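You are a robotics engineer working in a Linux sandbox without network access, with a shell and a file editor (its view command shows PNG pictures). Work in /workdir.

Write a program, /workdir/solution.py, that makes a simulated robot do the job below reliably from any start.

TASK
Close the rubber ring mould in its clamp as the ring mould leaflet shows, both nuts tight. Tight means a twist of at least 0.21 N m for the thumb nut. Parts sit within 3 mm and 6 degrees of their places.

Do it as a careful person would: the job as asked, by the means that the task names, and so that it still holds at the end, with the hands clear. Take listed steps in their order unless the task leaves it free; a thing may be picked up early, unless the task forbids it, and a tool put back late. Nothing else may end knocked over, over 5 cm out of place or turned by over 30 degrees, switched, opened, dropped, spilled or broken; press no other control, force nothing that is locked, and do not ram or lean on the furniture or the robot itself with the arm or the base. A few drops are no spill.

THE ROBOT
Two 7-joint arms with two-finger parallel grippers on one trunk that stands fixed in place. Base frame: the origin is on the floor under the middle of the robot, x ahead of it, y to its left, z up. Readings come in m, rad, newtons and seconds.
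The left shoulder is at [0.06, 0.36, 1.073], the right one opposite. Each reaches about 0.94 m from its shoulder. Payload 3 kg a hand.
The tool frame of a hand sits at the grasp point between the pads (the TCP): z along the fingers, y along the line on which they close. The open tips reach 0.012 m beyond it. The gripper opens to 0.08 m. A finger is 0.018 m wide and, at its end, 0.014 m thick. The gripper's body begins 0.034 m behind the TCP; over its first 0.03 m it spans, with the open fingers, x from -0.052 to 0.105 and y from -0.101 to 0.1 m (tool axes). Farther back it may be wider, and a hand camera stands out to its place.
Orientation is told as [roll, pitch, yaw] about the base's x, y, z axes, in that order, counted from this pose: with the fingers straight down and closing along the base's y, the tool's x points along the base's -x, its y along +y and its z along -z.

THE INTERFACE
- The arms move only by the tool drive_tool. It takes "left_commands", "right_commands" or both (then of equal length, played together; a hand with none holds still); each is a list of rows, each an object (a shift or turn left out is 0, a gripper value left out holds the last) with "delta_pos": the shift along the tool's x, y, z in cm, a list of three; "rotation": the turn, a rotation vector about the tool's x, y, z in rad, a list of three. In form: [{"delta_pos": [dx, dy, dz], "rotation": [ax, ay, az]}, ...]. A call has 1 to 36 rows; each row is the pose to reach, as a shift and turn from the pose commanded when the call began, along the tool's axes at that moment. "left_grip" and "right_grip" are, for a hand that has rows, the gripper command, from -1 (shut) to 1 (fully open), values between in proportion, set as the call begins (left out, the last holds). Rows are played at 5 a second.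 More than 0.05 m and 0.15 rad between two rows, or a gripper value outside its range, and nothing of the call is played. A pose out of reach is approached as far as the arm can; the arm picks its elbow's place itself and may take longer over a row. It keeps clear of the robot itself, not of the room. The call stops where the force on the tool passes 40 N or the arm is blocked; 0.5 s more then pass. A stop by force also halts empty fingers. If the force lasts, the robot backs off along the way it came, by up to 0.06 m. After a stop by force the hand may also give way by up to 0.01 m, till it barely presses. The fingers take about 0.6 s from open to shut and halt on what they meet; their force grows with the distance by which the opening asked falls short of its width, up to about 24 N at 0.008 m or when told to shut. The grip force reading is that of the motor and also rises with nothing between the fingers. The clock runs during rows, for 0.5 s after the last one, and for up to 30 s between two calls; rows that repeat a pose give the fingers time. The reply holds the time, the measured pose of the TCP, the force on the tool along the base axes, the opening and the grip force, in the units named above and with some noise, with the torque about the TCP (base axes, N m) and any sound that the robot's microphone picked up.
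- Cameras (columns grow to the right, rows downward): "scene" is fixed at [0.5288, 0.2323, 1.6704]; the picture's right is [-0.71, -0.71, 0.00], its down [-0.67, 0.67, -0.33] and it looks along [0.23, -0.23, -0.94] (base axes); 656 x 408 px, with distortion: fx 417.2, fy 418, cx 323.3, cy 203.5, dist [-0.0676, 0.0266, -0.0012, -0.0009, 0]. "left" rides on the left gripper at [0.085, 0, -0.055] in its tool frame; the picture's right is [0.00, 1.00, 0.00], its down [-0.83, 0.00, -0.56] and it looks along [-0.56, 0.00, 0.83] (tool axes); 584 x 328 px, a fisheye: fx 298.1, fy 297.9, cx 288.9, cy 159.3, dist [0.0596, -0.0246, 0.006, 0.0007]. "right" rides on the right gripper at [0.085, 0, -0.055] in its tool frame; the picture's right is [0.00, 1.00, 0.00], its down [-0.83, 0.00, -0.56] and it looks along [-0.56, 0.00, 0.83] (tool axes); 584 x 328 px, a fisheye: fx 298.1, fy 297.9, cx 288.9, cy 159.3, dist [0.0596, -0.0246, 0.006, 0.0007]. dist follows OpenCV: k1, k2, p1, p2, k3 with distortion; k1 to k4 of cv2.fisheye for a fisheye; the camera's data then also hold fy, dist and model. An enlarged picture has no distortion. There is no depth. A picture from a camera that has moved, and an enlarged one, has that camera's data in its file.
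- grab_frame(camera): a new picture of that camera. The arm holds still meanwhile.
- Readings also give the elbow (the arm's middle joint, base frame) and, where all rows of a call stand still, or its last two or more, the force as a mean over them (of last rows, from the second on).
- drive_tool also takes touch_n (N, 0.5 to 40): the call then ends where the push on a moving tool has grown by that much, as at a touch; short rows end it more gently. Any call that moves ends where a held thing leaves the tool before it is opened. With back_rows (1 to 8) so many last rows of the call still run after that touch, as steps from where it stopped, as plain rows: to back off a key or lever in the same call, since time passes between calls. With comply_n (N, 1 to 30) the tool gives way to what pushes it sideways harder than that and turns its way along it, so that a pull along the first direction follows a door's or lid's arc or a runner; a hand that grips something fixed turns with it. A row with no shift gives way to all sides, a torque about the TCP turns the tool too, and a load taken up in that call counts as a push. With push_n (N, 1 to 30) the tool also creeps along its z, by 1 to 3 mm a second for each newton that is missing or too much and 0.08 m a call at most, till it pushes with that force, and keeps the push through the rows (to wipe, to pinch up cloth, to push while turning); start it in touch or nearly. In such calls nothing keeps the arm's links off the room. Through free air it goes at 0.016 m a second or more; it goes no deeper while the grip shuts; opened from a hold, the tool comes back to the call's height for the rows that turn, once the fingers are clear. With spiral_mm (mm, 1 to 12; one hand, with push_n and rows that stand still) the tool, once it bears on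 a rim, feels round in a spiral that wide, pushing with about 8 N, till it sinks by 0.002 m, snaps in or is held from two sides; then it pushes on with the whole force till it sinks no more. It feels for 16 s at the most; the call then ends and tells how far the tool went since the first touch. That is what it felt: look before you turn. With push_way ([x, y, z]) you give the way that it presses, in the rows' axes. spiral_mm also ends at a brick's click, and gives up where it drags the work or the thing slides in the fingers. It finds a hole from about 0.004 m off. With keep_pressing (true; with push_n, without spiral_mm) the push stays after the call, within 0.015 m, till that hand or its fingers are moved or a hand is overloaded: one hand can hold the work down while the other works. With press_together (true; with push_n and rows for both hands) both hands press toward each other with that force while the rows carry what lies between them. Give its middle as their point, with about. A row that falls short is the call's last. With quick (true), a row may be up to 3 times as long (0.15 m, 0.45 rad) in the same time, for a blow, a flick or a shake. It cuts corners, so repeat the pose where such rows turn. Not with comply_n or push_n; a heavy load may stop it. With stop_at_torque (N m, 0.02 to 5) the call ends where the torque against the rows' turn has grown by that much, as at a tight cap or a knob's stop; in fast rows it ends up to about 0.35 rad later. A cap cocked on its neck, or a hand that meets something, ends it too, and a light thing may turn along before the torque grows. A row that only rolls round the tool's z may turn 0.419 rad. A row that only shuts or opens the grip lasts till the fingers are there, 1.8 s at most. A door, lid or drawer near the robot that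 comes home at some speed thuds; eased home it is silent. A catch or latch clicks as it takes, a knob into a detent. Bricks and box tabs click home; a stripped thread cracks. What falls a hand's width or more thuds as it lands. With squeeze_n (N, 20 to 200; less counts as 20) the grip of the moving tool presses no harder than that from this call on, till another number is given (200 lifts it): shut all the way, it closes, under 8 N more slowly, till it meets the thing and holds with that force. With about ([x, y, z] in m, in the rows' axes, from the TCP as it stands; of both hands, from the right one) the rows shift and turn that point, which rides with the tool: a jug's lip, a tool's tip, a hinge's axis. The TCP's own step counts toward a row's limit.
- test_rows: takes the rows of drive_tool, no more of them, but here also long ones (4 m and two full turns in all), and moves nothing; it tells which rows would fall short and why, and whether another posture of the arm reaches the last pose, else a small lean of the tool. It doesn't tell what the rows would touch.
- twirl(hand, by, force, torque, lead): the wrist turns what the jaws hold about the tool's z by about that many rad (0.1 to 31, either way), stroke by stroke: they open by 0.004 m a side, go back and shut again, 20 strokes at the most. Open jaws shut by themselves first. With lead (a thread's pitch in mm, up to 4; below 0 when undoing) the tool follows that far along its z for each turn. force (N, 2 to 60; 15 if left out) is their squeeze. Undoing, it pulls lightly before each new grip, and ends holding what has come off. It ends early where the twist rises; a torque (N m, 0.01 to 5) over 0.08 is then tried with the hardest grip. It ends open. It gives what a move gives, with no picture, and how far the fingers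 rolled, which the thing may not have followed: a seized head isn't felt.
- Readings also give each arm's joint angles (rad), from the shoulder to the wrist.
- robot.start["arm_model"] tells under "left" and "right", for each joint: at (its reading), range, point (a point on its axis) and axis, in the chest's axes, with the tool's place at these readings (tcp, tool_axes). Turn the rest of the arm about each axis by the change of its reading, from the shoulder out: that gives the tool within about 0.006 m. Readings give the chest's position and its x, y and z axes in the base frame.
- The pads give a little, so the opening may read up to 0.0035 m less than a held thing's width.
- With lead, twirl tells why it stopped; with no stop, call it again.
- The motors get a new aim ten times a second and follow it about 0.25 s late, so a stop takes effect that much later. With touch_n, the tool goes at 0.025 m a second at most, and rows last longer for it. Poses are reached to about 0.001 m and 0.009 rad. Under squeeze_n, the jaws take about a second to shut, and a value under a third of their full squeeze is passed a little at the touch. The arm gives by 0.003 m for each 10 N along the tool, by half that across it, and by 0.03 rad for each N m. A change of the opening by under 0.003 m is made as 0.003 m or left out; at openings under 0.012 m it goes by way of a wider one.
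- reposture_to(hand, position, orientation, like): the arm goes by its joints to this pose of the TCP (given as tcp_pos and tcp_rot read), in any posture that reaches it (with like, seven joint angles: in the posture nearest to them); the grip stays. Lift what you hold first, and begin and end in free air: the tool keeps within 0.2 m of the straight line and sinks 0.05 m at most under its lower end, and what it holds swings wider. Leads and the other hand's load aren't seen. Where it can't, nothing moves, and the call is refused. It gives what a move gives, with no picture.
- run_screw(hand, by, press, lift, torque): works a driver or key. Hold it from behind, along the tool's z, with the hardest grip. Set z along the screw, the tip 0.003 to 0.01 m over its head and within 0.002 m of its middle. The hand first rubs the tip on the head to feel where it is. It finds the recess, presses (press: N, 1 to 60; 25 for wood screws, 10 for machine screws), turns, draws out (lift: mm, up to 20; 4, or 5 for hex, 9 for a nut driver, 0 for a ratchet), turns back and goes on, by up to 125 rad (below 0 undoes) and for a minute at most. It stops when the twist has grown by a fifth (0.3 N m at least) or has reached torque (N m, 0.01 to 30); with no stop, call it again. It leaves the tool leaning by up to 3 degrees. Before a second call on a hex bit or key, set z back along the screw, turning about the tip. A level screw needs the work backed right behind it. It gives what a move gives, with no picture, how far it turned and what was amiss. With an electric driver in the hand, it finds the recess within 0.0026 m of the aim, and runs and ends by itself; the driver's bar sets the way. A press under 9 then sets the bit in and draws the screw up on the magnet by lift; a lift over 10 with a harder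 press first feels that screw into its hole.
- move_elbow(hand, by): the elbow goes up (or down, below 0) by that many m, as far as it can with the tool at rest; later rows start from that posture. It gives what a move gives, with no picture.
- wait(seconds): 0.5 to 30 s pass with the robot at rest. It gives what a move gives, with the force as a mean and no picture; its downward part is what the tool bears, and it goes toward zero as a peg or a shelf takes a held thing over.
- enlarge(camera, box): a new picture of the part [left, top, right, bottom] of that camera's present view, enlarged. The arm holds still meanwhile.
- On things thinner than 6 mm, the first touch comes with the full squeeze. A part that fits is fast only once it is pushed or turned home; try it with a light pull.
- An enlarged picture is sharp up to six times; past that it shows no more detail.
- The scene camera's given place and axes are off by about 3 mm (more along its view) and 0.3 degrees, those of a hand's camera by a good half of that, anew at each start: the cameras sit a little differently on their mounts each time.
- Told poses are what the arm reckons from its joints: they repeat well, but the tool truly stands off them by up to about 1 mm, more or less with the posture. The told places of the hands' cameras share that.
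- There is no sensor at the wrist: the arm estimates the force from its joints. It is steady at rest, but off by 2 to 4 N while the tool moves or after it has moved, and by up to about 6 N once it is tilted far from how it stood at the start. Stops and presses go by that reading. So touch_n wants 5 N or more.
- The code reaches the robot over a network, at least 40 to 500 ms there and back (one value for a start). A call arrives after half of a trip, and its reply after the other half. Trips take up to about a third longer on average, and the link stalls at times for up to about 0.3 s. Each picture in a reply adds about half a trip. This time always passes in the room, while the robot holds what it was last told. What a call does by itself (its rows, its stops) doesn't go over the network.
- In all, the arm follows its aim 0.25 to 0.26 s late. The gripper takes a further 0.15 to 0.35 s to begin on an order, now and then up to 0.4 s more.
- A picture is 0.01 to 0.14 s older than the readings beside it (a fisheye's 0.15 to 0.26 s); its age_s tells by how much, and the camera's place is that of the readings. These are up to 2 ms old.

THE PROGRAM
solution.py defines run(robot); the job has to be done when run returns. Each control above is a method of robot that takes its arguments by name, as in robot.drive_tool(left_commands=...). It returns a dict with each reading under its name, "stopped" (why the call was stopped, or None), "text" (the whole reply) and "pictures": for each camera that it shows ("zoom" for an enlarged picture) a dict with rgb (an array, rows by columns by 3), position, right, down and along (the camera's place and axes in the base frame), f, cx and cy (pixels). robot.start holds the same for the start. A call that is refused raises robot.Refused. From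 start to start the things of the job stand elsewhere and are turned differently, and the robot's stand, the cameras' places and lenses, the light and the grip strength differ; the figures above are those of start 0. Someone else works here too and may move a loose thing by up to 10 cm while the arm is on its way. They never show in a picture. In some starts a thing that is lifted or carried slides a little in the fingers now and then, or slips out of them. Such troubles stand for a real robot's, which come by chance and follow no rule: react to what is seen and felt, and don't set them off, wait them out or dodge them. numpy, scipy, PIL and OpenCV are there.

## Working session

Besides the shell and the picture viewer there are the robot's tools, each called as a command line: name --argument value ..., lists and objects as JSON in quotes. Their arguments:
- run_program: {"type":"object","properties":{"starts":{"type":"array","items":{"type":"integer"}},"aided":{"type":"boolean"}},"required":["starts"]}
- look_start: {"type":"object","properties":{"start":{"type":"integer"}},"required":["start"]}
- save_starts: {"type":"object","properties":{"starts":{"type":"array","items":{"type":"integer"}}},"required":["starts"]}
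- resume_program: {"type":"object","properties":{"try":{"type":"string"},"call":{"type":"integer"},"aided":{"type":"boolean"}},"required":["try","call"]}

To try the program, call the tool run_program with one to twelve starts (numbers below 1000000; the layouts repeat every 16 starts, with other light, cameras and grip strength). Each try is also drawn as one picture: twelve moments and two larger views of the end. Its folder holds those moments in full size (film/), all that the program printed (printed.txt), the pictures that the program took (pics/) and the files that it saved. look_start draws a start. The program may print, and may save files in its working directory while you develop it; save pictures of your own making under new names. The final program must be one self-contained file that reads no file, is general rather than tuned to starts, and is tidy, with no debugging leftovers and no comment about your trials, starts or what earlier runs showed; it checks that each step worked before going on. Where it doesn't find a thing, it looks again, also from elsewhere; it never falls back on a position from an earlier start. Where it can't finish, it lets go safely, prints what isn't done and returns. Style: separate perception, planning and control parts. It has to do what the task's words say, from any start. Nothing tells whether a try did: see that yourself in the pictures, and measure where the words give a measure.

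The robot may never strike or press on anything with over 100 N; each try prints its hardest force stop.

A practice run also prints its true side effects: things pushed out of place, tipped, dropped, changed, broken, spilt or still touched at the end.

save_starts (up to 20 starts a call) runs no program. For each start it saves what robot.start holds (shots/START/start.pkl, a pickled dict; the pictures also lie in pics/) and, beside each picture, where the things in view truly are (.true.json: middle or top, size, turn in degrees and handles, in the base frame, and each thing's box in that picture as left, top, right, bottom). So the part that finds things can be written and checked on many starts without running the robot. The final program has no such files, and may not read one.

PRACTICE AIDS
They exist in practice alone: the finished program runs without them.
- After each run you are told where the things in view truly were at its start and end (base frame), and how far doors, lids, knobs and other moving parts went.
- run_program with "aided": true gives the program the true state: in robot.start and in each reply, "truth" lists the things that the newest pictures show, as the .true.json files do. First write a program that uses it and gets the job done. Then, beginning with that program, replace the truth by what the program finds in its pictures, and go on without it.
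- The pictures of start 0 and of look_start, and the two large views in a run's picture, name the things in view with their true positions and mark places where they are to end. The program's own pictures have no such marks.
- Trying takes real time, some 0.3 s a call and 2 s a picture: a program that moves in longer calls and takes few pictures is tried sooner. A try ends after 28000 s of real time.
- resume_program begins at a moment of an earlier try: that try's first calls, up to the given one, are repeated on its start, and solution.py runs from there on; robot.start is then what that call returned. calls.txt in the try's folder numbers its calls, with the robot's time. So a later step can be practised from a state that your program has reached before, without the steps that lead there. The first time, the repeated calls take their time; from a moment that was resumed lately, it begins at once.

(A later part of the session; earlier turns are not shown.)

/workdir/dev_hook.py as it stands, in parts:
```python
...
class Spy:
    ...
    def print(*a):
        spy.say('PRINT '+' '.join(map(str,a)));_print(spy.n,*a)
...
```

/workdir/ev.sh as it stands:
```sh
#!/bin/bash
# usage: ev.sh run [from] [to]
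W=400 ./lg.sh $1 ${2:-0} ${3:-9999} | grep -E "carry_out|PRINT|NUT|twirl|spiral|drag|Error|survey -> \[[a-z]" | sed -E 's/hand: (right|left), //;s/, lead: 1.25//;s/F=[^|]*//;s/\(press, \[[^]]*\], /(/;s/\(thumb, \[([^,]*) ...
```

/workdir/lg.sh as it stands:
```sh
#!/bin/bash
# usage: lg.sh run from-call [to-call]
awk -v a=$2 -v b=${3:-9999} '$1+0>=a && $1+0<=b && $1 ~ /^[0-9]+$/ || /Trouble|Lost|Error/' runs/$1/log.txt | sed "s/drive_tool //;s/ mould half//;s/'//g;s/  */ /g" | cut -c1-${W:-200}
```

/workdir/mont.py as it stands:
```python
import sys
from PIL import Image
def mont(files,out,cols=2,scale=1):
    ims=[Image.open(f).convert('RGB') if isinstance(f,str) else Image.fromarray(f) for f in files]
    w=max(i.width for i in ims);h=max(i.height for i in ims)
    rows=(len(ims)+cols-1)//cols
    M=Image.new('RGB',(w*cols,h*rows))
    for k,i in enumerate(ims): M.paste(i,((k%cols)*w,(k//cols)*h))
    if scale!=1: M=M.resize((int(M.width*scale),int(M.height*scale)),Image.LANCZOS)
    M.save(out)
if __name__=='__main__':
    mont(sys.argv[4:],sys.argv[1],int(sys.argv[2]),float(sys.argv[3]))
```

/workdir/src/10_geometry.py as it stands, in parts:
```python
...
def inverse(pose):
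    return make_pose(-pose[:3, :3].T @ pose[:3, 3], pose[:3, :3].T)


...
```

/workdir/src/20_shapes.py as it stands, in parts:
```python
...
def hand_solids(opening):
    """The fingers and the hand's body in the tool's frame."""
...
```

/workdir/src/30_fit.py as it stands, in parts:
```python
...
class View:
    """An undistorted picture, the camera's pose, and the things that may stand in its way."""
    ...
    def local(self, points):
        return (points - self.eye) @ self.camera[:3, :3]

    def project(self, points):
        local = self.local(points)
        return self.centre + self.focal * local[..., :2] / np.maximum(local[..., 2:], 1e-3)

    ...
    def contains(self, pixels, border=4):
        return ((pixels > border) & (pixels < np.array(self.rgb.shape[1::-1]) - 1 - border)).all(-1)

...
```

```bash
cd /workdir; grep -h "calibrate ->" runs/022_*/log.txt | awk '{printf "%.4f ", $NF}'; echo; W=130 ./ev.sh 022_start43 | head -62
```

```text
0.7389 0.7408 0.7401 0.7402 0.7389 0.7447 0.7404 0.7408 0.7402 0.7404 0.7405 0.7410 0.7406 0.7401 
 10 20 survey -> [slim core]
 24 65 survey -> [slim core]
 47 129 carry_out sprue bush right cost=0.9 host=None tilt=0.00
 61 158 carry_out yellow left cost=2.8 host=clamp tilt=0.00
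 81 196 carry_out stout core left cost=0.0 host=yellow tilt=0.00
101 229 PRINT Set back: the slim core cannot be brought to its place.
113 258 survey -> [sprue bush]
127 296 survey -> [sprue bush]
127 296 carry_out slim core right cost=0.0 host=yellow tilt=0.00
148 343 carry_out pink right cost=0.1 host=yellow mould half tilt=0.00
170 381 carry_out pressure plate right cost=0.0 host=clamp tilt=0.00
190 416 carry_out thumb nut right cost=0.0 host=clamp tilt=0.00
210 450 carry_out thumb nut right cost=0.0 host=clamp tilt=0.00
233 496 NUT ok=True play=7.28 [(0, -99.0), (0.799 0, 155.0), (0.799 0, 149.0)]
237 561 twirl l {by: 31.0, torque: 0.08} p=[691.3 37.2 812.3] | : 14.835 strokes: 6
238 622 twirl l {by: (18.24), torque: 0.08} p=[690.9 37.4 810.8] | : 10.472 strokes: 6
239 656 twirl l {by: (7.77), torque: 0.08} p=[691.3 37.2 809.2] | : 7.767 strokes: 4
242 664 NUT ok=True play=0.80 [(0, -99.0), (0.799 0, 155.0), (0.793 0, 46.0)]
245 674 NUT ok=True play=7.38 [(0, -99.0), (0.799 0, 155.0), (0.793 0, 46.0)]
248 738 twirl r {by: 31.0, torque: 0.08} p=[672.6 -73.5 812.6] | : 15.708 strokes: 6
249 805 twirl r {by: (17.86), torque: 0.08} p=[672.2 -73.2 809.7] | : 15.708 strokes: 6
250 832 twirl r {by: (2.15), torque: 0.08} p=[672.4 -73.6 809.7] | : 2.147 strokes: 4
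253 840 NUT ok=True play=0.65 [(0, -99.0), (0.793 0, 24.0), (0.793 0, 46.0)]
256 875 twirl r {by: (4.25), torque: 0.08} p=[672.6 -73.5 808.5] | : 4.259 strokes: 5
260 887 NUT ok=True play=1.23 [(0, -99.0), (0.792 0, 141.0), (0.793 0, 46.0)]
263 918 twirl l {by: (9.68), torque: 0.2} p=[690.6 37. 809.2] | : 3.875 strokes: 4 stopped: ROSE
266 926 NUT ok=True play=-0.18 [(0, -99.0), (0.792 0, 141.0), (0.792 0, 146.0)]
269 947 twirl l {by: 3.52, torque: 0.42} p=[672. -73.4 807.2] | : 2.007 strokes: 3 stopped: ROSE
272 953 NUT ok=True play=0.28 [(0, -99.0), (0.792 0, 97.0), (0.792 0, 146.0)]
277 982 twirl l {by: (4.93), torque: 0.42} p=[692.8 36.7 810.8] | : 4.922 strokes: 3
280 989 NUT ok=True play=0.21 [(0, -99.0), (0.792 0, 98.0), (0.792 0, 104.0)]
283 1023 twirl l {by: (4.6), torque: 0.42} p=[689.1 37.7 809.7] | : 4.608 strokes: 4
286 1030 NUT ok=True play=0.19 [(0, -99.0), (0.792 0, 98.0), (0.792 0, 89.0)]
290 1051 twirl l {by: (4.45), torque: 0.3} p=[689.4 37.1 809.5] | : 0.855 strokes: 2 stopped: ROSE
293 1058 NUT ok=True play=-0.29 [(0, -99.0), (0.792 0, 99.0), (0.792 0, 89.0)]
296 1080 twirl l {by: 3.52, torque: 0.42} p=[673.2 -72.6 809.3] | : 3.526 strokes: 3
300 1094 NUT ok=True play=-0.05 [(0, -99.0), (0.792 0, 94.0), (0.792 0, 89.0)]
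303 1124 twirl r {by: 3.52, torque: 0.42} p=[668.9 -72.9 809.7] | : 3.526 strokes: 4
306 1130 NUT ok=True play=-0.07 [(0, -100.0), (0.792 0, 86.0), (0.792 0, 89.0)]
309 1146 twirl r {by: 3.52, torque: 0.3} p=[668.2 -72.8 809.4] | : 0.035 strokes: 2 stopped: ROSE
312 1151 NUT ok=True play=-0.04 [(0, -100.0), (0.792 0, 86.0), (0.792 0, 88.0)]
312 1151 PRINT Set back: a nut has jammed above the plate.
321 1170 survey -> [sprue bush]
335 1209 survey -> [sprue bush]
337 1222 NUT ok=True play=0.20 [(0, -100.0), (0.792 0, 86.0), (0.792 0, 88.0)]
340 1232 NUT ok=True play=0.01 [(0, -100.0), (0.792 0, 86.0), (0.792 0, 88.0)]
343 1248 twirl r {by: (1.07), torque: 0.08} p=[667.2 -73.2 808.9] | : 0.035 strokes: 2 stopped: ROSE
347 1260 NUT ok=True play=0.14 [(0, -101.0), (0.792 0, 87.0), (0.792 0, 88.0)]
351 1278 twirl l {by: (4.2), torque: 0.2} p=[688.2 37.1 808.8] | : 0.017 strokes: 2 stopped: ROSE
355 1290 NUT ok=True play=0.05 [(0, -100.0), (0.792 0, 87.0), (0.792 0, 88.0)]
360 1338 twirl r {by: (3.78), torque: 0.42} p=[666.2 -73.2 810.5] | : 3.037 strokes: 6 stopped: ROSE
364 1350 NUT ok=True play=0.16 [(0, -101.0), (0.792 0, 84.0), (0.792 0, 88.0)]
368 1391 twirl l {by: (4.34), torque: 0.42} p=[687.6 36.5 809.5] | : 2.775 strokes: 5 stopped: ROSE
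371 1398 NUT ok=True play=0.13 [(0, -101.0), (0.792 0, 85.0), (0.792 0, 81.0)]
375 1421 twirl l {by: (4.15), torque: 0.42} p=[665. -73.6 809.1] | : 1.152 strokes: 2 stopped: ROSE
378 1426 NUT ok=True play=-0.14 [(0, -101.0), (0.792 0, 79.0), (0.792 0, 81.0)]
378 1426 PRINT Set back: a nut has jammed above the plate.
388 1450 survey -> [sprue bush]
402 1489 survey -> [sprue bush]
404 1501 NUT ok=True play=0.25 [(0, -101.0), (0.792 0, 79.0), (0.792 0, 81.0)]
406 1507 NUT ok=True play=-0.12 [(0, -101.0), (0.792 0, 79.0), (0.792 0, 81.0)]
411 1527 twirl l {by: (0.41), torque: 0.08} p=[663.7 -73.2 808.4] | : 0.0 strokes: 2 stopped: ROSE
```

```bash
cd /workdir; ./lg.sh 022_start33 30 131 | grep -v "grip: 1.0" | cut -c1-210 | sed 's/Mz=[^ ]* //'
```

```text
 32 77 calibrate -> 0.7401693308388063
 32 77 carry_out clamp right cost=3.5 host=None tilt=0.00
 33 89 r n=35 {right_grip: 0.75} p=[653.3 26.7 845.2] F=[ 0. 1.1 -0.5] w=69.9 j3=0.34 j7=0.67 ez=1.24 | 
 34 89 fit clamp v1 sup=0.86 d=[1.1 1.1 0.2] r=[-0. 0. -0.1] err=[0.4 0.1 0.1] -0.0
 35 92 r n=9 {} p=[654.3 27.2 776.6] F=[ 0.7 -0.2 -1. ] w=69.9 j3=0.33 j7=0.69 ez=1.20 | 
 36 93 r n=3 {touch_n: 7.0} p=[654.5 27.2 765.7] F=[-0.2 0.8 -1.2] w=69.9 j3=0.33 j7=0.69 ez=1.19 | 
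 37 95 r n=1 {right_grip: -1.0} p=[654.4 27.1 765.6] F=[-0.1 0.6 -1.1] w=61.8 j3=0.33 j7=0.69 ez=1.19 | 
 38 96 r n=4 {} p=[653.8 27.4 780.6] F=[ -0.9 0. -13.7] w=61.8 j3=0.33 j7=0.69 ez=1.20 | 
 38 96 line_up 
 39 98 r n=12 {} p=[656.5 24.4 781.1] F=[ 0.3 -0.4 0.6] w=11.6 j3=0.40 j7=0.28 ez=1.20 | stopped in row 6 (right hand): the held thing left the tool; the commanded pose is now the measured one
 39 98 PRINT Set back: the part slipped out of the fingers.
 40 100 r n=1 {right_grip: -0.51} p=[656.6 24.2 781. ] F=[ 0.3 -0.2 0.1] w=19.7 j3=0.40 j7=0.28 ez=1.20 | 
 41 102 r n=9 {} p=[656.3 24.7 844. ] F=[-1.4 -0.3 -1.2] w=19.7 j3=0.43 j7=0.26 ez=1.23 | 
 50 118 survey -> []
 50 118 read_label 
 53 132 fit clamp v1 sup=0.96 d=[0.6 0.1 0. ] r=[ 0. -0. -0.3] err=[ 0.4 -0.2 0.2] -0.4
 53 132 label_share -> 1.0
 53 132 carry_out yellow left cost=2.3 host=clamp tilt=0.00
 55 143 l n=25 {left_grip: 0.45} p=[508.9 284.1 803.6] F=[-0.9 -0.1 0.6] w=58.0 j3=-2.25 j7=-1.62 ez=1.32 | 
 56 143 fit yellow v1 sup=0.95 d=[ 0.4 -0.3 0.5] r=[ 0. -0. -0.2] err=[ 0.5 -0. 0.5] -0.3
 56 143 fit yellow v1 sup=0.59 d=[ 0.4 -0.3 0.4] r=[ 0. -0. -0.3] err=[ 0.5 -0. 0.4] 179.6
 57 146 l n=7 {} p=[507.5 283.9 773.3] F=[-1.9 -2.6 -0.7] w=58.0 j3=-2.35 j7=-1.55 ez=1.30 | 
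 58 147 l n=3 {} p=[508.4 283.8 773.4] F=[-0.3 -0.8 0.4] w=58.0 j3=-2.35 j7=-1.55 ez=1.30 | 
 59 148 l n=3 {touch_n: 7.0} p=[508.2 283.7 758.4] F=[-2.4 -0.4 1.3] w=58.0 j3=-2.40 j7=-1.51 ez=1.29 | 
 60 150 l n=1 {left_grip: -1.0} p=[508.4 283.4 758.5] F=[-0.7 0.2 -0.3] w=47.6 j3=-2.39 j7=-1.51 ez=1.29 | 
 61 151 l n=4 {} p=[508.5 283.7 773.1] F=[-2.1 -2.5 -1.4] w=47.6 j3=-2.34 j7=-1.54 ez=1.30 | 
 61 151 line_up 
 62 155 l n=20 {} p=[670.7 -16.5 863.7] F=[-0.9 0.1 -1. ] w=47.6 j3=-1.61 j7=-1.60 ez=1.08 | left hand out of reach, approached as far as the arm can: row 15 (row 15: joint 1 at its end (1 is
 63 156 l n=7 {} p=[670.6 -16.5 864. ] F=[-0.7 0.1 -0.9] w=47.6 j3=-1.61 j7=-1.60 ez=1.08 | left hand out of reach, approached as far as the arm can: row 1 (row 1: joint 1 at its end (1 is at
 64 157 l n=7 {} p=[670.6 -16.5 864. ] F=[-0.7 0. -0.8] w=47.6 j3=-1.61 j7=-1.60 ez=1.08 | left hand out of reach, approached as far as the arm can: row 1 (row 1: joint 1 at its end (1 is at 
 64 157 PRINT Set back: the left arm fell short of a pose.
 64 157 put_back 
 65 158 l n=3 {} p=[670.6 -16.7 864.8] F=[-0.7 -0.7 -1. ] w=47.6 j3=-1.61 j7=-1.60 ez=1.08 | 
 66 162 l n=16 {} p=[508.8 284.1 844.7] F=[ 0. -2.3 -0.4] w=47.6 j3=-1.66 j7=-1.40 ez=1.11 | 
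 67 167 l n=19 {touch_n: 7.0} p=[509.6 284.5 758.4] F=[-1.3 -1.5 1.2] w=47.6 j3=-1.88 j7=-1.38 ez=1.10 | stopped in row 19 (left hand): TOUCH
 68 168 l n=1 {left_grip: 0.39} p=[509.6 284.6 758.4] F=[-1.4 -1.7 0.6] w=55.7 j3=-1.88 j7=-1.38 ez=1.10 | 
 69 170 l n=10 {} p=[509. 284.4 844.1] F=[-1.1 -3. -0.6] w=55.7 j3=-1.67 j7=-1.40 ez=1.13 | 
 79 192 survey -> []
 79 192 carry_out yellow left cost=2.3 host=clamp tilt=0.00
 80 202 l n=25 {left_grip: 0.45} p=[510.2 284.2 802.6] F=[-0.4 -1.6 -0.5] w=57.7 j3=-1.88 j7=-1.41 ez=1.21 | 
 81 202 fit yellow v1 sup=0.99 d=[-0.1 -0.1 0.4] r=[ 0. -0. -0.1] err=[-0.2 -0.3 0.4] 0.3
 81 202 fit yellow v1 sup=0.62 d=[-0.1 -0.1 0.3] r=[ 0. -0. -0.2] err=[-0.3 -0.3 0.4] -179.7
 82 204 l n=4 {} p=[509.8 284.6 773.4] F=[-1.8 -2.1 1.6] w=57.7 j3=-1.96 j7=-1.38 ez=1.19 | 
 83 205 l n=3 {touch_n: 7.0} p=[509.4 284.2 757.9] F=[-1.6 -0.6 1.5] w=57.7 j3=-2.00 j7=-1.36 ez=1.18 | 
 84 207 l n=1 {left_grip: -1.0} p=[509.5 284.3 758.1] F=[-2.5 0.2 0.5] w=47.8 j3=-2.00 j7=-1.37 ez=1.18 | 
 85 209 l n=4 {} p=[509.5 283.8 772.8] F=[-0.5 0.2 0.4] w=47.8 j3=-1.96 j7=-1.38 ez=1.19 | 
 85 209 line_up 
 86 212 l n=20 {} p=[672.8 -14.3 862.3] F=[-0.7 -1.4 -1.4] w=47.8 j3=-1.62 j7=-1.60 ez=1.08 | left hand out of reach, approached as far as the arm can: row 15 (row 15: joint 1 at its end (1 is
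 87 213 l n=7 {} p=[672.7 -14.3 862.4] F=[-0.7 -1.4 -1.4] w=47.8 j3=-1.62 j7=-1.60 ez=1.08 | left hand out of reach, approached as far as the arm can: row 1 (row 1: joint 1 at its end (1 is at
 88 214 l n=7 {} p=[672.7 -14.3 862.4] F=[-0.8 -1.5 -1.4] w=47.8 j3=-1.62 j7=-1.60 ez=1.08 | left hand out of reach, approached as far as the arm can: row 1 (row 1: joint 1 at its end (1 is at
 88 214 PRINT Set back: the left arm fell short of a pose.
 88 214 put_back 
 89 216 l n=3 {} p=[672.8 -13.9 863.4] F=[-0.8 0.2 -1.2] w=47.8 j3=-1.61 j7=-1.60 ez=1.08 | 
 90 219 l n=16 {} p=[508.8 283.6 844.4] F=[-1. -1.4 -2.1] w=47.8 j3=-1.67 j7=-1.40 ez=1.13 | 
 91 224 l n=19 {touch_n: 7.0} p=[509. 284. 758.4] F=[-1.7 0.3 2.8] w=47.8 j3=-1.88 j7=-1.37 ez=1.10 | stopped in row 19 (left hand): TOUCH
 92 226 l n=1 {left_grip: 0.4} p=[509. 283.9 758.4] F=[-0.7 -0.8 1.5] w=55.7 j3=-1.88 j7=-1.37 ez=1.10 | 
 93 228 l n=10 {} p=[508.8 284.1 843.8] F=[ 0.6 -1.8 -1.5] w=55.7 j3=-1.68 j7=-1.40 ez=1.13 | 
103 250 survey -> []
103 250 carry_out yellow left cost=2.3 host=clamp tilt=0.00
104 260 l n=25 {left_grip: 0.45} p=[509. 284.7 803.4] F=[ 0.5 -2. 0.9] w=57.7 j3=-1.87 j7=-1.40 ez=1.20 | 
105 260 fit yellow v1 sup=0.99 d=[ 0.4 -0.1 0.5] r=[ 0. -0. -0.3] err=[0.7 0.1 0.5] -0.4
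105 260 fit yellow v1 sup=0.62 d=[ 0.4 -0. 0.4] r=[ 0. -0. -0.3] err=[0.7 0.1 0.4] 179.5
106 262 l n=4 {} p=[509.5 284.4 773.9] F=[-2.5 -0.7 0.4] w=57.7 j3=-1.95 j7=-1.38 ez=1.19 | 
107 263 l n=3 {} p=[509.5 284.4 774. ] F=[-1.1 -0.5 0.4] w=57.7 j3=-1.95 j7=-1.38 ez=1.19 | 
108 264 l n=4 {touch_n: 7.0} p=[509.7 283.8 758. ] F=[-1. -1.6 0.8] w=57.7 j3=-1.99 j7=-1.36 ez=1.18 | 
109 266 l n=1 {left_grip: -1.0} p=[509.8 283.9 758. ] F=[-0.5 -1.4 -1. ] w=47.8 j3=-1.99 j7=-1.36 ez=1.18 | 
110 268 l n=4 {} p=[509.8 283.6 772.5] F=[-0.9 -1.2 -0.3] w=47.8 j3=-1.96 j7=-1.37 ez=1.19 | 
110 268 line_up 
111 271 l n=20 {} p=[671.7 -15.8 863.7] F=[-1.5 -0.6 0. ] w=47.8 j3=-1.55 j7=-1.60 ez=1.07 | left hand out of reach, approached as far as the arm can: row 15 (row 15: joint 1 at its end (1 is 
112 272 l n=7 {} p=[671.7 -15.8 863.5] F=[-1.2 -0.4 0.1] w=47.8 j3=-1.55 j7=-1.60 ez=1.07 | left hand out of reach, approached as far as the arm can: row 1 (row 1: joint 1 at its end (1 is at
113 273 l n=7 {} p=[671.6 -15.8 863.5] F=[-1.5 -0.5 0.1] w=47.8 j3=-1.55 j7=-1.60 ez=1.07 | left hand out of reach, approached as far as the arm can: row 1 (row 1: joint 1 at its end (1 is at 
113 273 PRINT Set back: the left arm fell short of a pose.
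113 273 put_back 
114 274 l n=3 {} p=[671.5 -15.9 864.4] F=[-0.1 -1. -0.6] w=47.8 j3=-1.57 j7=-1.60 ez=1.07 | 
115 278 l n=16 {} p=[509.5 284.3 845.6] F=[-0.4 -3.9 -0.6] w=47.8 j3=-1.66 j7=-1.41 ez=1.12 | 
116 283 l n=19 {touch_n: 7.0} p=[509.8 283.9 757.9] F=[ 0.5 -1.7 1.4] w=47.8 j3=-1.89 j7=-1.38 ez=1.10 | stopped in row 19 (left hand): TOUCH
117 284 l n=1 {left_grip: 0.4} p=[509.8 283.9 757.9] F=[-0.1 -1.6 1.5] w=55.7 j3=-1.89 j7=-1.38 ez=1.10 | 
118 286 l n=10 {} p=[509.7 284.5 844.3] F=[-1.3 -2.3 0.1] w=55.7 j3=-1.68 j7=-1.41 ez=1.14 | 
128 308 survey -> []
128 308 carry_out yellow left cost=2.3 host=clamp tilt=0.00
129 319 l n=25 {left_grip: 0.45} p=[509.8 283.5 803.2] F=[-1.3 -1.5 -0.3] w=57.7 j3=-1.88 j7=-1.41 ez=1.21 | 
130 319 fit yellow v1 sup=0.04 d=[ 5.1 -0.3 2.1] r=[-0. 0. -0.8] err=[ 29.8 -21.6 2.2] 0.5
130 319 fit yellow v1 sup=0.03 d=[ 4.9 -2.4 2.1] r=[ 0. 0. -5.1] err=[ 29.6 -23.7 2.1] 176.3
130 319 PRINT Set back: the yellow is not where it was.
131 321 l n=1 {left_grip: 0.64} p=[509.9 283.5 803.2] F=[-1.3 -1.3 -0.2] w=65.8 j3=-1.88 j7=-1.41 ez=1.21 | 
```

```bash
cd /workdir; ls runs/022_start33 | head; sed -n 50,56p runs/022_start33/calls.txt | cut -c1-300; grep -E "^ *(4[0-9]|5[0-5]) .* l n=" runs/022_start33/log.txt | cut -c1-200; for r in runs/022_*; do echo $r $(grep -oE "j3=[-0-9.]+" $r/log.txt | cut -d= -f2 | awk '{a=$1<0?-$1:$1; if(a>1.5)n++; if(a>m)m=a} END{print n+0, NR, m}') $(grep -oE "ez=[-0-9.]+" $r/log.txt | cut -d= -f2 | sort -n | head -1); done; python -c "
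import pickle
s=pickle.load(open('shots/16/start.pkl','rb'))
for k,v in s['arm_model']['left'].items(): print(k,v)
" 2>/dev/null || ls shots | head
```

```text
calls.txt
film
film.png
fits.pkl
log.txt
pics
printed.txt
solution.py
states.z
50 117.9 s enlarge
51 127.4 s drive_tool
52 132.2 s drive_tool
53 132.4 s enlarge
54 137.7 s drive_tool
55 143.3 s drive_tool
56 143.5 s enlarge
 47   115   drive_tool l n=13 {'left_grip': 1.0} p=[ 519.5  159.9 1088.9] F=[-0.4 -1.5 -0.7] Mz=-0.06 w=80.0 j3=-0.41 j7=0.28 ez=1.37 | 
 49   118   drive_tool l n=9 {'left_grip': 1.0} p=[ 697.4  160.6 1082.7] F=[ 0.4 -2.5 -0.4] Mz=-0.06 w=80.0 j3=-0.45 j7=0.16 ez=1.28 | 
 51   127   drive_tool l n=16 {'left_grip': 1.0} p=[ 380.1  500.6 1071.7] F=[-0.6 -1.8 -0.2] Mz=-0.12 w=80.0 j3=-0.64 j7=-0.01 ez=1.34 | 
 55   143   drive_tool l n=25 {'left_grip': 0.45} p=[508.9 284.1 803.6] F=[-0.9 -0.1  0.6] Mz=0.01 w=58.0 j3=-2.25 j7=-1.62 ez=1.32 | 
runs/022_start32 3 223 2.28 1.08
runs/022_start33 51 311 2.55 1.07
runs/022_start37 54 193 2.47 1.12
runs/022_start40 87 204 2.41 1.14
runs/022_start41 17 296 2.52 1.08
runs/022_start43 2 608 2.28 1.16
runs/022_start44 0 261 0.93 1.12
0
1
10
11
12
13
14
15
2
3
```

```bash
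cd /workdir; python -c "
import pickle,numpy as np
s=pickle.load(open('shots/0/start.pkl','rb'))
for side in ('left','right'):
  for k,v in s['arm_model'][side].items(): print(k,np.round(v,3).tolist())
"; for r in 022_start37 022_start40 022_start41 022_start32; do echo $r; grep -E "drive_tool" runs/$r/log.txt | sed -E 's/.*drive_tool (.) .*p=\[([^]]*)\].*j3=([^ ]*) j7=([^ ]*) ez=([^ ]*).*/\1 \2 \3 \4 \5/' | awk '{a=$5<0?-$5:$5; if(a>1.5 && p[$1]<=1.5 && c<3){print prev[$1], "->", $0; c++} p[$1]=a; prev[$1]=$0}'; done
```

```text
at [0.316, -0.191, 0.109, 2.345, 0.025, 0.987, 0.409]
range [[-2.862, 2.862], [-1.728, 1.728], [-2.862, 2.862], [0.105, 3.037], [-2.862, 2.862], [-0.576, 3.124], [-3.648, 2.077]]
point [[0.06, 0.36, 0.0], [0.06, 0.36, 0.0], [0.003, 0.379, 0.31], [0.077, 0.345, 0.326], [0.411, 0.198, 0.183], [0.411, 0.198, 0.183], [0.492, 0.162, 0.076]]
axis [[0.0, 0.0, -1.0], [0.311, 0.95, 0.0], [0.181, -0.059, -0.982], [0.411, 0.912, 0.021], [-0.766, 0.332, 0.551], [0.398, 0.917, 0.0], [0.0, 0.0, 1.0]]
022_start37
r  379.6 -499.1 1071.6 0.55 -0.75 1.35 -> r 737.6 -30.8 846.6 2.34 0.38 1.16
r  380.2 -500.8 1072.3 0.56 -0.76 1.35 -> r 734.5 -29.1 847.2 2.36 0.39 1.17
022_start40
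r 635.5 -20.8 859.1 1.01 -1.77 1.21 -> r  380.2 -500.5 1074.7 2.29 0.20 1.29
l 488.3 -71.3 844.2 1.08 -0.70 1.23 -> l  378.   500.  1070.4 2.25 0.25 1.27
r  380.5 -500.5 1073.6 0.54 -0.74 1.36 -> r  518.  -159.5 1089.1 1.87 0.10 1.36
022_start41
r 551.1  44.5 841.3 1.02 -2.54 1.22 -> r  379.6 -500.2 1072.3 2.29 0.21 1.29
r  666.9 -108.5  800.5 0.89 0.09 1.20 -> r  380.2 -498.9 1072.9 2.27 0.22 1.28
022_start32
r 625.8 -21.4 838.9 0.95 -2.58 1.22 -> r  382.6 -501.2 1073.4 2.28 0.20 1.29
r 682.2 -94.  803.4 0.83 0.25 1.20 -> r  380.8 -500.5 1072.2 2.28 0.21 1.29
r 736.4 -52.2 861.3 0.78 0.53 1.18 -> r  380.3 -500.7 1073.2 2.28 0.21 1.29Traceback (most recent call last):
  File "<string>", line 5, in <module>
    for k,v in s['arm_model'][side].items(): print(k,np.round(v,3).tolist())
                                                     ~~~~~~~~^^^^^
    return _wrapfunc(a, 'round', decimals=decimals, out=out)
    return _wrapit(obj, method, *args, **kwds)
    result = getattr(arr, method)(*args, **kwds)
numpy._core._exceptions._UFuncOutputCastingError: Cannot cast ufunc 'multiply' output from dtype('float64') to dtype('bool') with casting rule 'same_kind'
```

```bash
cd /workdir; cat dl.py; cat /tmp/a.py; ls runs/022_start43/pics | head -30 | tr '\n' ' '; ./lg.sh 022_start43 0 62 | grep -v "grip: 1.0" | cut -c1-150
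```

```text
import pickle,sys,glob,json,time
for f in sorted(glob.glob('/workdir/src/[0-4]*.py')): exec(compile(open(f).read(),f,'exec'))
from mont import mont
np.set_printoptions(precision=2,suppress=True,linewidth=170)
def cam(p):
    A=np.array([p['right'],p['down'],p['along']]).T; U,_,V=np.linalg.svd(A); return make_pose(p['position'],U@V)
def draw(v,sh,pose,oth=(),im=None,col=(255,0,0)):
    im=v.rgb.copy() if im is None else im;e=visible_edges(v,sh,pose,oth)
    for p in v.project(transform(pose,e[:,:3])): cv2.circle(im,(int(p[0]*8),int(p[1]*8)),7,col,-1,cv2.LINE_AA,3)
    return im
NAMES={'yellow mould half':YELLOW,'pink mould half':PINK,'pressure plate':PLATE,'mould clamp':CLAMP,'slim brass core':SLIM,'stout brass core':STOUT,'brass sprue bush':BUSH,'thumb nut':NUT}
def truth(s):
    T={}
    for c in('scene','left','right'):
        for t in json.load(open(f'/workdir/shots/{s%16}/pics/000_{c}.true.json'))['things']: T[(t['name'],tuple(t['centre']))]=t
    return [(NAMES[t['name']],flat_pose(*t['centre'][:2],.74,np.radians(t['yaw']))) for t in T.values() if t['name'] in NAMES]

def survey_log(s):
    return pickle.load(open(glob.glob(f'/workdir/runs/00[89]_start{16+s}/log.pkl')[0],'rb'))[0]
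def views_of(log): return [View(e['pic'],cam(e['pic']),[(hand_solids(e['width']),e['tool'])]) for e in log]
CAM_ON_TOOL=make_pose((0.085,0,-0.055),Rotation.from_matrix(np.array([[0,1,0],[-.829,0,-.559],[-.559,0,.829]]).T).as_matrix())
def run_views(run,width=0.08):
    out=[]
    for f in sorted(glob.glob(f'/workdir/runs/{run}/pics/*_zoom.png')):
        j=json.load(open(f[:-3]+'json'));j['rgb']=cv2.imread(f)[...,::-1]
        c=cam(j);out.append(View(j,c,[(hand_solids(width),c@inverse(CAM_ON_TOOL))]))
    return out
import sys; sys.path.insert(0,'/workdir')
from dl import *
L=[];SC={}
for s in range(int(sys.argv[1]),int(sys.argv[2])):
    T=truth(s);V=views_of(survey_log(s));t0=time.time()
    sc=Scene();m=sc.survey(V)
    e=[min(np.linalg.norm(b[:2,3]-t.pose[:2,3]) for a,b in T if a is t.shape)*1e3 if t.pose is not None else -1 for t in [sc.clamp]+sc.parts]
    print(s,[t.name for t in m],round(sc.table*1e3),np.round(e),round(time.time()-t0,1))
    im=np.zeros(Grid.SHAPE+(3,),np.uint8);im[sc.bare]=(40,70,140);im[sc.clutter>0]=np.stack([100+sc.clutter*550,60+0*sc.clutter,0*sc.clutter],-1)[sc.clutter>0]
    for so,p in sc.bodies():
        for x in so: Grid.paint(im,transform(p,x.skin(.03)),(230,230,230))
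    L.append(im[50:470,130:620]);pickle.dump((sc.table,sc.clutter,sc.bare),open(f'/tmp/sc{s}.pkl','wb'))
mont(L,f'v/m{sys.argv[1]}.png',4,1)
000_left.json 000_left.png 000_right.json 000_right.png 000_scene.json 000_scene.png 004_zoom.json 004_zoom.png 006_zoom.json 006_zoom.png 010_zoom.json 010_zoom.png 013_zoom.json 013_zoom.png 017_zoom.json 017_zoom.png 020_zoom.json 020_zoom.png 022_zoom.json 022_zoom.png 026_zoom.json 026_zoom.png 029_zoom.json 029_zoom.png 031_zoom.json 031_zoom.png 034_zoom.json 034_zoom.png 036_zoom.json 036_zoom.png  10 20 survey -> [slim core]
 24 65 survey -> [slim core]
 34 97 calibrate -> 0.7405472600570574
 45 125 calibrate -> 0.7409658147431242
 45 125 read_label 
 47 129 fit clamp v1 sup=0.95 d=[ 0.2 -0.4 0.7] r=[0. 0. 0.1] err=[-0.5 -0.7 1. ] -179.8
 47 129 label_share -> 0.0
 47 129 carry_out sprue bush right cost=0.9 host=None tilt=0.00
 48 137 r n=29 {right_grip: -0.4} p=[514.1 -33.3 818.8] F=[-0.4 0.5 0.4] Mz=-0.04 w=24.2 j3=0.47 j7=0.93 ez=1.31 | 
 49 137 fit stout core v1 sup=0.07 d=[ 0.3 -1.5 -0.7] r=[-0. -0. -0.] err=[-100.9 -241.1 0.5] 0.0
 49 137 fit stout core v1 sup=0.59 d=[ 7.3 0.1 -7.4] r=[-0. 0. -0.] err=[ -84.6 -239.6 -6.2] 0.0
 49 137 fit slim core v1 sup=0.10 d=[-3.2 0. -0.8] r=[-0. -0. -0.] err=[-60.4 -89.6 0.4] 0.0
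 49 137 fit slim core v1 sup=0.12 d=[-5.9 -0.3 9. ] r=[0. 0. 0.] err=[-53.9 -90. 10.3] 0.0
 49 137 fit sprue bush v1 sup=0.93 d=[-0.7 0.1 0.5] r=[-0. 0. -0.] err=[0.1 0.4 1.2] 0.0
 50 140 r n=4 {} p=[512.7 -33.1 791.6] F=[-0.6 1.2 1.2] Mz=0.13 w=24.2 j3=0.45 j7=0.97 ez=1.30 | 
 51 141 r n=3 {} p=[512.9 -34.5 792.6] F=[-0.4 0.6 1.1] Mz=-0.13 w=24.2 j3=0.45 j7=0.97 ez=1.30 | 
 52 143 r n=3 {} p=[513.7 -33.3 791.7] F=[1.2 0.6 0.3] Mz=0.02 w=24.2 j3=0.45 j7=0.97 ez=1.30 | 
 53 144 r n=4 {touch_n: 7.0} p=[513.1 -32.9 773.9] F=[-0.4 -0.4 0.9] Mz=0.04 w=24.2 j3=0.42 j7=0.99 ez=1.29 | 
 54 146 r n=1 {right_grip: -1.0} p=[513.1 -32.8 774.2] F=[-0.5 0. 0.7] Mz=-0.05 w=14.9 j3=0.43 j7=0.98 ez=1.29 | 
 55 148 r n=4 {} p=[513.3 -33. 789. ] F=[ 0.2 -0.7 0.4] Mz=-0.10 w=14.9 j3=0.45 j7=0.96 ez=1.30 | 
 55 148 line_up 
 56 150 r n=6 {} p=[543.9 -79.2 789. ] F=[-0.9 -0.4 0.8] Mz=0.20 w=14.9 j3=0.43 j7=0.86 ez=1.30 | 
 57 150 fit sprue bush v1 sup=0.73 d=[ 0.5 -0.7 -0.1] r=[-1.4 -0.7 -0. ] err=[0.2 0.6 1.2] 0.0
 57 150 fit sprue bush v1 sup=0.72 d=[ 0.6 -0.7 2.9] r=[-1.4 -0.7 -0. ] err=[0.2 0.6 1.2] 0.0
 57 150 fit sprue bush v1 sup=0.16 d=[-1.7 -0.8 -4.5] r=[-0.1 8.2 0. ] err=[ 0.6 0.1 -9.4] 0.0
 57 150 fit sprue bush v1 sup=0.64 d=[-2. -0.7 0.2] r=[-1.3 -3.5 -0. ] err=[-3.1 0.5 4.5] 0.0
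 57 150 fit sprue bush v1 sup=0.16 d=[-0.7 -0.8 -1.5] r=[-0. 4.9 0. ] err=[ 0.7 0. -9.2] 0.0
 57 150 fit sprue bush v1 sup=0.17 d=[-1.8 0.1 4.1] r=[ 0.1 -6.7 0. ] err=[-3.9 0.8 -6.6] 0.0
 57 150 fit sprue bush v1 sup=0.63 d=[-2. -0.7 3.2] r=[ -1.2 -12.1 -0. ] err=[-3.1 0.4 4.5] 0.0
 57 150 fit sprue bush v1 sup=0.74 d=[ 0.4 -0.7 2.9] r=[-1.4 -9.2 -0. ] err=[0.1 0.6 1.3] 0.0
 57 150 fit sprue bush v1 sup=0.44 d=[ 0.5 -0.7 6.7] r=[ -0.1 -12.7 -0. ] err=[-0.8 0.2 1.9] 0.0
 57 150 fit sprue bush v1 sup=0.36 d=[-3.5 -0.6 1. ] r=[-0.2 8.3 0. ] err=[1.3 0.2 4.6] 0.0
 57 150 fit sprue bush v1 sup=0.13 d=[-3.9 -0.8 -1.5] r=[-0.1 7.9 0. ] err=[ 0.8 0.1 -9.9] 0.0
 57 150 fit sprue bush v1 sup=0.13 d=[-3.7 -0.8 1.5] r=[-0.1 6.7 0. ] err=[ 0.7 0.1 -9.8] 0.0
 57 150 fit sprue bush v1 sup=0.52 d=[-0.2 -0.7 1.3] r=[-0.8 3.7 -0. ] err=[-1.7 0.3 2.6] 0.0
 57 150 fit sprue bush v1 sup=0.17 d=[ 0.1 -0.8 -6.9] r=[0.1 9.3 0. ] err=[ 0.2 -0. -8.6] 0.0
 57 150 fit sprue bush v1 sup=0.17 d=[-3. -0.2 2. ] r=[-0.1 -1.9 -0. ] err=[-6.2 0.6 -3. ] 0.0
 57 150 fit sprue bush v1 sup=0.72 d=[ 0.6 -0.7 -3.1] r=[-1.4 7.8 0. ] err=[0.3 0.6 1.2] 0.0
 57 150 fit sprue bush v1 sup=0.18 d=[-1.7 0.1 1.2] r=[0.1 1.7 0. ] err=[-3.8 0.8 -6.6] 0.0
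 57 150 fit sprue bush v1 sup=0.13 d=[1. 0. 5.5] r=[ 0. -6.5 -0. ] err=[-3.5 0.8 -5.7] 0.0
 57 150 MEAS slid=[ 0.4 -0.7 -0.1] off=[ 0.6 -1.2 15.5] r=[-1.4 -0.7 -0.1]
 57 150 push_home 
 58 152 r n=3 {} p=[543.3 -78.9 776.4] F=[-0.2 0.1 -0.5] Mz=-0.03 w=14.9 j3=0.43 j7=0.85 ez=1.29 | 
 59 154 r n=2 {touch_n: 7.0} p=[543.3 -78.7 774. ] F=[ 0.5 -0.6 0.8] Mz=-0.01 w=14.9 j3=0.42 j7=0.85 ez=1.29 | stopped in row 2 (right hand): TOUCH
 59 154 let_go 
 60 155 r n=1 {right_grip: -0.4} p=[543.3 -78.7 774. ] F=[ 0.8 -0.5 0. ] Mz=0.00 w=23.9 j3=0.42 j7=0.85 ez=1.29 | 
 61 158 r n=8 {} p=[543.3 -78.5 818.9] F=[-0.9 0.2 -0.2] Mz=-0.08 w=23.9 j3=0.49 j7=0.80 ez=1.31 | 
 61 158 carry_out yellow left cost=2.8 host=clamp tilt=0.00
```

```bash
cd /workdir; cat mont.py; cat > sv.py <<'EOF'
# usage: sv.py RUN first last x y [half]  -> crops round a table point in the run's pictures
import sys; from dl import *
def views_between(run,a,b,width=0.08):
    out=[]
    for f in sorted(glob.glob(f'/workdir/runs/{run}/pics/*_zoom.png')):
        n=int(f.split('/')[-1].split('_')[0])
        if a<=n<=b:
            j=json.load(open(f[:-3]+'json'));j['rgb']=cv2.imread(f)[...,::-1]
            c=cam(j);v=View(j,c,[(hand_solids(width),c@inverse(CAM_ON_TOOL))]);v.n=n;out.append(v)
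    return out
def crop(v,p,half=0.06,size=240,im=None):
    c=v.project(np.array(p));r=half*v.focal[0]/v.local(np.array(p))[2]
    M=np.array([[size/2/r,0,size/2-c[0]*size/2/r],[0,size/2/r,size/2-c[1]*size/2/r]])
    return cv2.warpAffine(v.rgb if im is None else im,M,(size,size),flags=cv2.INTER_CUBIC)
if __name__=='__main__':
    V=views_between(sys.argv[1],int(sys.argv[2]),int(sys.argv[3]));p=(float(sys.argv[4]),float(sys.argv[5]),0.75)
    V=[v for v in V if v.contains(v.project(np.array(p)))];print([v.n for v in V],V[0].rgb.shape)
    mont([crop(v,p,float(sys.argv[6]) if len(sys.argv)>6 else 0.06) for v in V],'v/a.png',5,1)
EOF
python sv.py 022_start43 0 24 .571 .056; cp v/a.png v/b.png; python sv.py 022_start43 664 686 .561 -.038; python - <<'EOF'
import cv2,numpy as np
a,b=cv2.imread('/workdir/v/b.png'),cv2.imread('/workdir/v/a.png')
w=max(a.shape[1],b.shape[1]);cv2.imwrite('/workdir/v/a.png',np.vstack([np.pad(x,((0,0),(0,w-x.shape[1]),(0,0))) for x in(a,b)]))
EOF
```

```text
import sys
from PIL import Image
def mont(files,out,cols=2,scale=1):
    ims=[Image.open(f).convert('RGB') if isinstance(f,str) else Image.fromarray(f) for f in files]
    w=max(i.width for i in ims);h=max(i.height for i in ims)
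    rows=(len(ims)+cols-1)//cols
    M=Image.new('RGB',(w*cols,h*rows))
    for k,i in enumerate(ims): M.paste(i,((k%cols)*w,(k//cols)*h))
    if scale!=1: M=M.resize((int(M.width*scale),int(M.height*scale)),Image.LANCZOS)
    M.save(out)
if __name__=='__main__':
    mont(sys.argv[4:],sys.argv[1],int(sys.argv[2]),float(sys.argv[3]))
[4, 6, 10, 13, 22] (584, 584, 3)
[666, 668, 671, 673, 680] (584, 584, 3)
```

View /workdir/v/a.png

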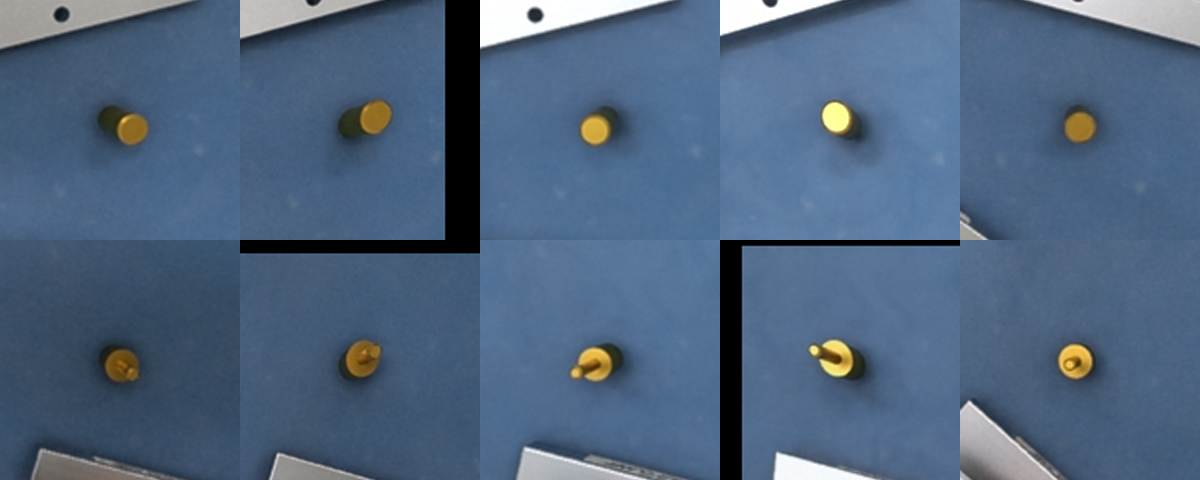

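```bash
cd /workdir; f(){ W=260 ./lg.sh $1 $2 $3 | grep -v -E "grip: 1.0| fit " | sed -E 's/Mz=[^ ]* //;s/j3=[^|]*//;s/stopped in row//;s/\((left|right) hand\)//' | cut -c1-165; }; echo 40; f 022_start40 82 87;  grep -B3 -A2 "40 N\|force" runs/022_start40/log.txt | grep -v " fit " | cut -c1-250 | head -12; echo 44; f 022_start44 50 88
```

```text
40
 82 150 l n=4 {} p=[ 462.1 -139.9 780.4] F=[-0.4 -0.2 0.8] w=27.5 | stops so far: 1, the hardest at 40 N
 83 151 l n=4 {touch_n: 7.0} p=[ 462.1 -139.9 762.6] F=[-0.8 0.4 2.4] w=27.5 | stops so far: 1, the hardest at 40 N
 84 152 l n=1 {left_grip: -1.0} p=[ 462. -139.8 762.7] F=[-1. 0.8 2.5] w=18.2 | stops so far: 1, the hardest at 40 N
 85 154 l n=4 {} p=[ 462.1 -140.2 777.4] F=[ 1.1 -0.5 0.3] w=18.2 | stops so far: 1, the hardest at 40 N
 85 154 line_up 
 86 156 l n=12 {} p=[520.5 -60.3 840.7] F=[-0.8 -1. 0.4] w=0.0 | stops so far: 1, the hardest at 40 N  7 : the held thing left the tool; the commanded pose is now th
 86 156 PRINT Set back: the part slipped out of the fingers.
 71   136   drive_tool l n=3 {} p=[565.6   8.4 780. ] F=[0.4 0.1 0.3] Mz=-0.03 w=47.4 j3=0.09 j7=-1.66 ez=1.27 | 
 72   137   drive_tool l n=3 {} p=[566.2   9.  778.5] F=[-0.4  0.7  0. ] Mz=-0.08 w=47.4 j3=0.09 j7=-1.66 ez=1.27 | 
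 73   138   drive_tool l n=3 {} p=[565.5   9.1 779.9] F=[ 0.1 -0.5  0.3] Mz=-0.15 w=47.4 j3=0.09 j7=-1.65 ez=1.27 | 
 74   139   drive_tool l n=3 {'touch_n': 7.0} p=[565.2   9.1 777.4] F=[-1.1 -0.8  0.5] Mz=-0.16 w=47.4 j3=0.09 j7=-1.65 ez=1.27 | stops so far: 1, the hardest at 40 N stopped in row 3 (left hand): the force on the tool passed its limit at 40 N (the r
 75   141   drive_tool l n=5 {'push_n': 12.0} p=[566.1   9.4 773.5] F=[ 2.4 -1.8  1.1] Mz=-0.21 w=47.6 j3=0.09 j7=-1.65 ez=1.27 | stops so far: 1, the hardest at 40 N
 76   141     MEAS slid=[-0.2  0.2 -1. ] off=[-1.3  1.6  1.2] r=[-0.2 -0.   0.3]
 76   141 let_go 
 77   142   drive_tool l n=1 {'left_grip': 0.45} p=[565.3   8.9 772.4] F=[-0.3 -0.3  1.9] Mz=-0.12 w=57.5 j3=0.09 j7=-1.65 ez=1.27 | stops so far: 1, the hardest at 40 N
 78   144   drive_tool l n=8 {} p=[565.    9.  816.7] F=[-0.3 -0.6  0.9] Mz=-0.30 w=57.5 j3=0.09 j7=-1.63 ez=1.29 | stops so far: 1, the hardest at 40 N
 79   144 carry_out stout core left cost=0.0 host=yellow mould half tilt=0.00
 80   148   drive_tool l n=12 {'left_grip': -0.31} p=[ 462.5 -139.4  808.1] F=[-0.3 -0.1  0.4] Mz=0.04 w=27.5 j3=0.10 j7=-1.67 ez=1.27 | stops so far: 1, the hardest at 40 N
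 82   150   drive_tool l n=4 {} p=[ 462.1 -139.9  780.4] F=[-0.4 -0.2  0.8] Mz=0.08 w=27.5 j3=0.10 j7=-1.66 ez=1.26 | stops so far: 1, the hardest at 40 N
44
 50 115 r n=9 {} p=[693.1 -83.7 789.3] F=[-1.8 -0.2 -0.1] w=47.3 | 
 51 115 MEAS slid=[-0.1 -1.3 -3.2] off=[-0.1 -1.8 16.7] r=[-7.1 -0.1 -0.2]
 51 115 push_home 
 52 117 r n=4 {} p=[693.1 -84. 780.3] F=[-0.8 -0.2 0.5] w=47.3 | 
 53 118 r n=3 {} p=[693.2 -84.2 779.8] F=[-0.1 0.1 -1.1] w=47.3 | 
 54 119 r n=3 {touch_n: 7.0} p=[693.2 -84. 777.3] F=[-0.4 1. 0.4] w=47.3 |  2 : TOUCH
 55 121 r n=5 {push_n: 12.0} p=[693.6 -84.5 775.3] F=[-4.4 0.7 9.2] w=47.3 | 
 56 121 MEAS slid=[-0.1 0.5 0.2] off=[0.2 0.9 3.8] r=[3.2 0.2 0.1]
 57 122 r n=3 {} p=[693.4 -84.4 780.3] F=[ 0.2 1. -1.4] w=47.3 | 
 58 123 r n=3 {} p=[692.9 -84.1 784.7] F=[ 0.5 0.3 -0.4] w=47.3 | 
 59 124 r n=3 {} p=[694.1 -86.1 780.7] F=[-1.1 1.9 -0.4] w=47.3 | 
 60 126 r n=3 {} p=[693.2 -86.1 779.5] F=[ 0.6 1.4 -0.4] w=47.3 | 
 61 127 r n=3 {touch_n: 7.0} p=[693.2 -86.1 778.1] F=[ 0.4 -0.5 0.6] w=47.3 |  2 : TOUCH
 62 128 r n=5 {push_n: 12.0} p=[693.5 -85.6 777.7] F=[-4.2 -1.5 10.6] w=47.3 | 
 63 128 MEAS slid=[-0.1 -0.5 -0.1] off=[ 0.1 -2. 5.6] r=[-0.6 0. -0.4]
 64 130 r n=3 {} p=[693.5 -85.9 779.6] F=[-0.8 1.9 -1.8] w=47.3 | 
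 65 131 r n=3 {} p=[693.4 -85.1 784.8] F=[-0.4 0.6 -1.5] w=47.3 | 
 66 132 r n=3 {} p=[693.5 -82.7 780.2] F=[-1.5 0.2 -0.2] w=47.3 | 
 67 133 r n=3 {} p=[693.5 -82.5 780.1] F=[ 0.2 0.8 -0.6] w=47.3 | 
 68 134 r n=3 {touch_n: 7.0} p=[693.6 -82.3 777.5] F=[-1.8 -0.1 -0.2] w=47.3 |  2 : TOUCH
 69 136 r n=5 {push_n: 12.0} p=[693.9 -82.5 775.8] F=[-2.9 -0.3 9.2] w=47.3 | 
 70 136 MEAS slid=[-0.1 0.6 0.5] off=[0.3 2.3 4.4] r=[2.1 0.1 0.5]
 71 137 r n=3 {} p=[692.8 -82. 780. ] F=[-0.2 0.4 -2.2] w=47.3 | 
 72 138 r n=3 {} p=[694.1 -82.8 784.6] F=[-0.7 1.2 -2.6] w=47.3 | 
 73 139 r n=3 {} p=[694.8 -83.9 779.8] F=[-0.5 1.6 -1.4] w=47.3 | 
 74 140 r n=3 {touch_n: 7.0} p=[694.8 -83.8 777. ] F=[-1. 0.2 1.2] w=47.3 |  2 : TOUCH
 75 142 r n=5 {push_n: 12.0} p=[695.2 -83.8 776.2] F=[-6.6 -2.5 10.5] w=47.3 | 
 76 142 MEAS slid=[-0.1 0.3 0.2] off=[1.6 0.9 4.8] r=[1.9 0.2 0.3]
 77 143 r n=3 {} p=[694.8 -83.6 779.2] F=[ 0.7 0.8 -0.6] w=47.3 | 
 78 145 r n=3 {} p=[695.7 -84.1 784.7] F=[-1.8 1.1 -2.5] w=47.3 | 
 79 146 r n=3 {} p=[692.4 -84.6 780.3] F=[-0.1 1.2 1. ] w=47.3 | 
 80 147 r n=3 {} p=[691.1 -83.5 778.8] F=[-1. -0.1 0.2] w=47.3 | 
 81 148 r n=3 {} p=[692.4 -83.8 779.6] F=[-1.2 1.4 -0.6] w=47.3 | 
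 82 149 r n=3 {touch_n: 7.0} p=[692.1 -83.4 777.6] F=[-0.2 1.5 0.4] w=47.3 |  3 : TOUCH
 83 151 r n=5 {push_n: 12.0} p=[692.7 -84.2 775.7] F=[-2. -2.6 9.5] w=47.3 | 
 84 151 MEAS slid=[-0.2 0.3 -0.2] off=[-1. 0.3 3.9] r=[2.7 0.1 0.2]
 85 152 r n=3 {} p=[692.4 -84. 779.6] F=[-1.2 1.1 -1.1] w=47.3 | 
 86 153 r n=3 {} p=[692.5 -84.6 784.7] F=[-1.3 0.1 -1.4] w=47.3 | 
 86 153 PRINT Set back: the yellow does not go home.
 86 153 put_back 
 87 156 r n=9 {} p=[692.2 -84. 847.6] F=[-1.7 0. -2.6] w=47.3 | 
 88 160 r n=17 {} p=[540.6 76.9 848.4] F=[-0.1 -1.1 -1.2] w=47.3 | 
```

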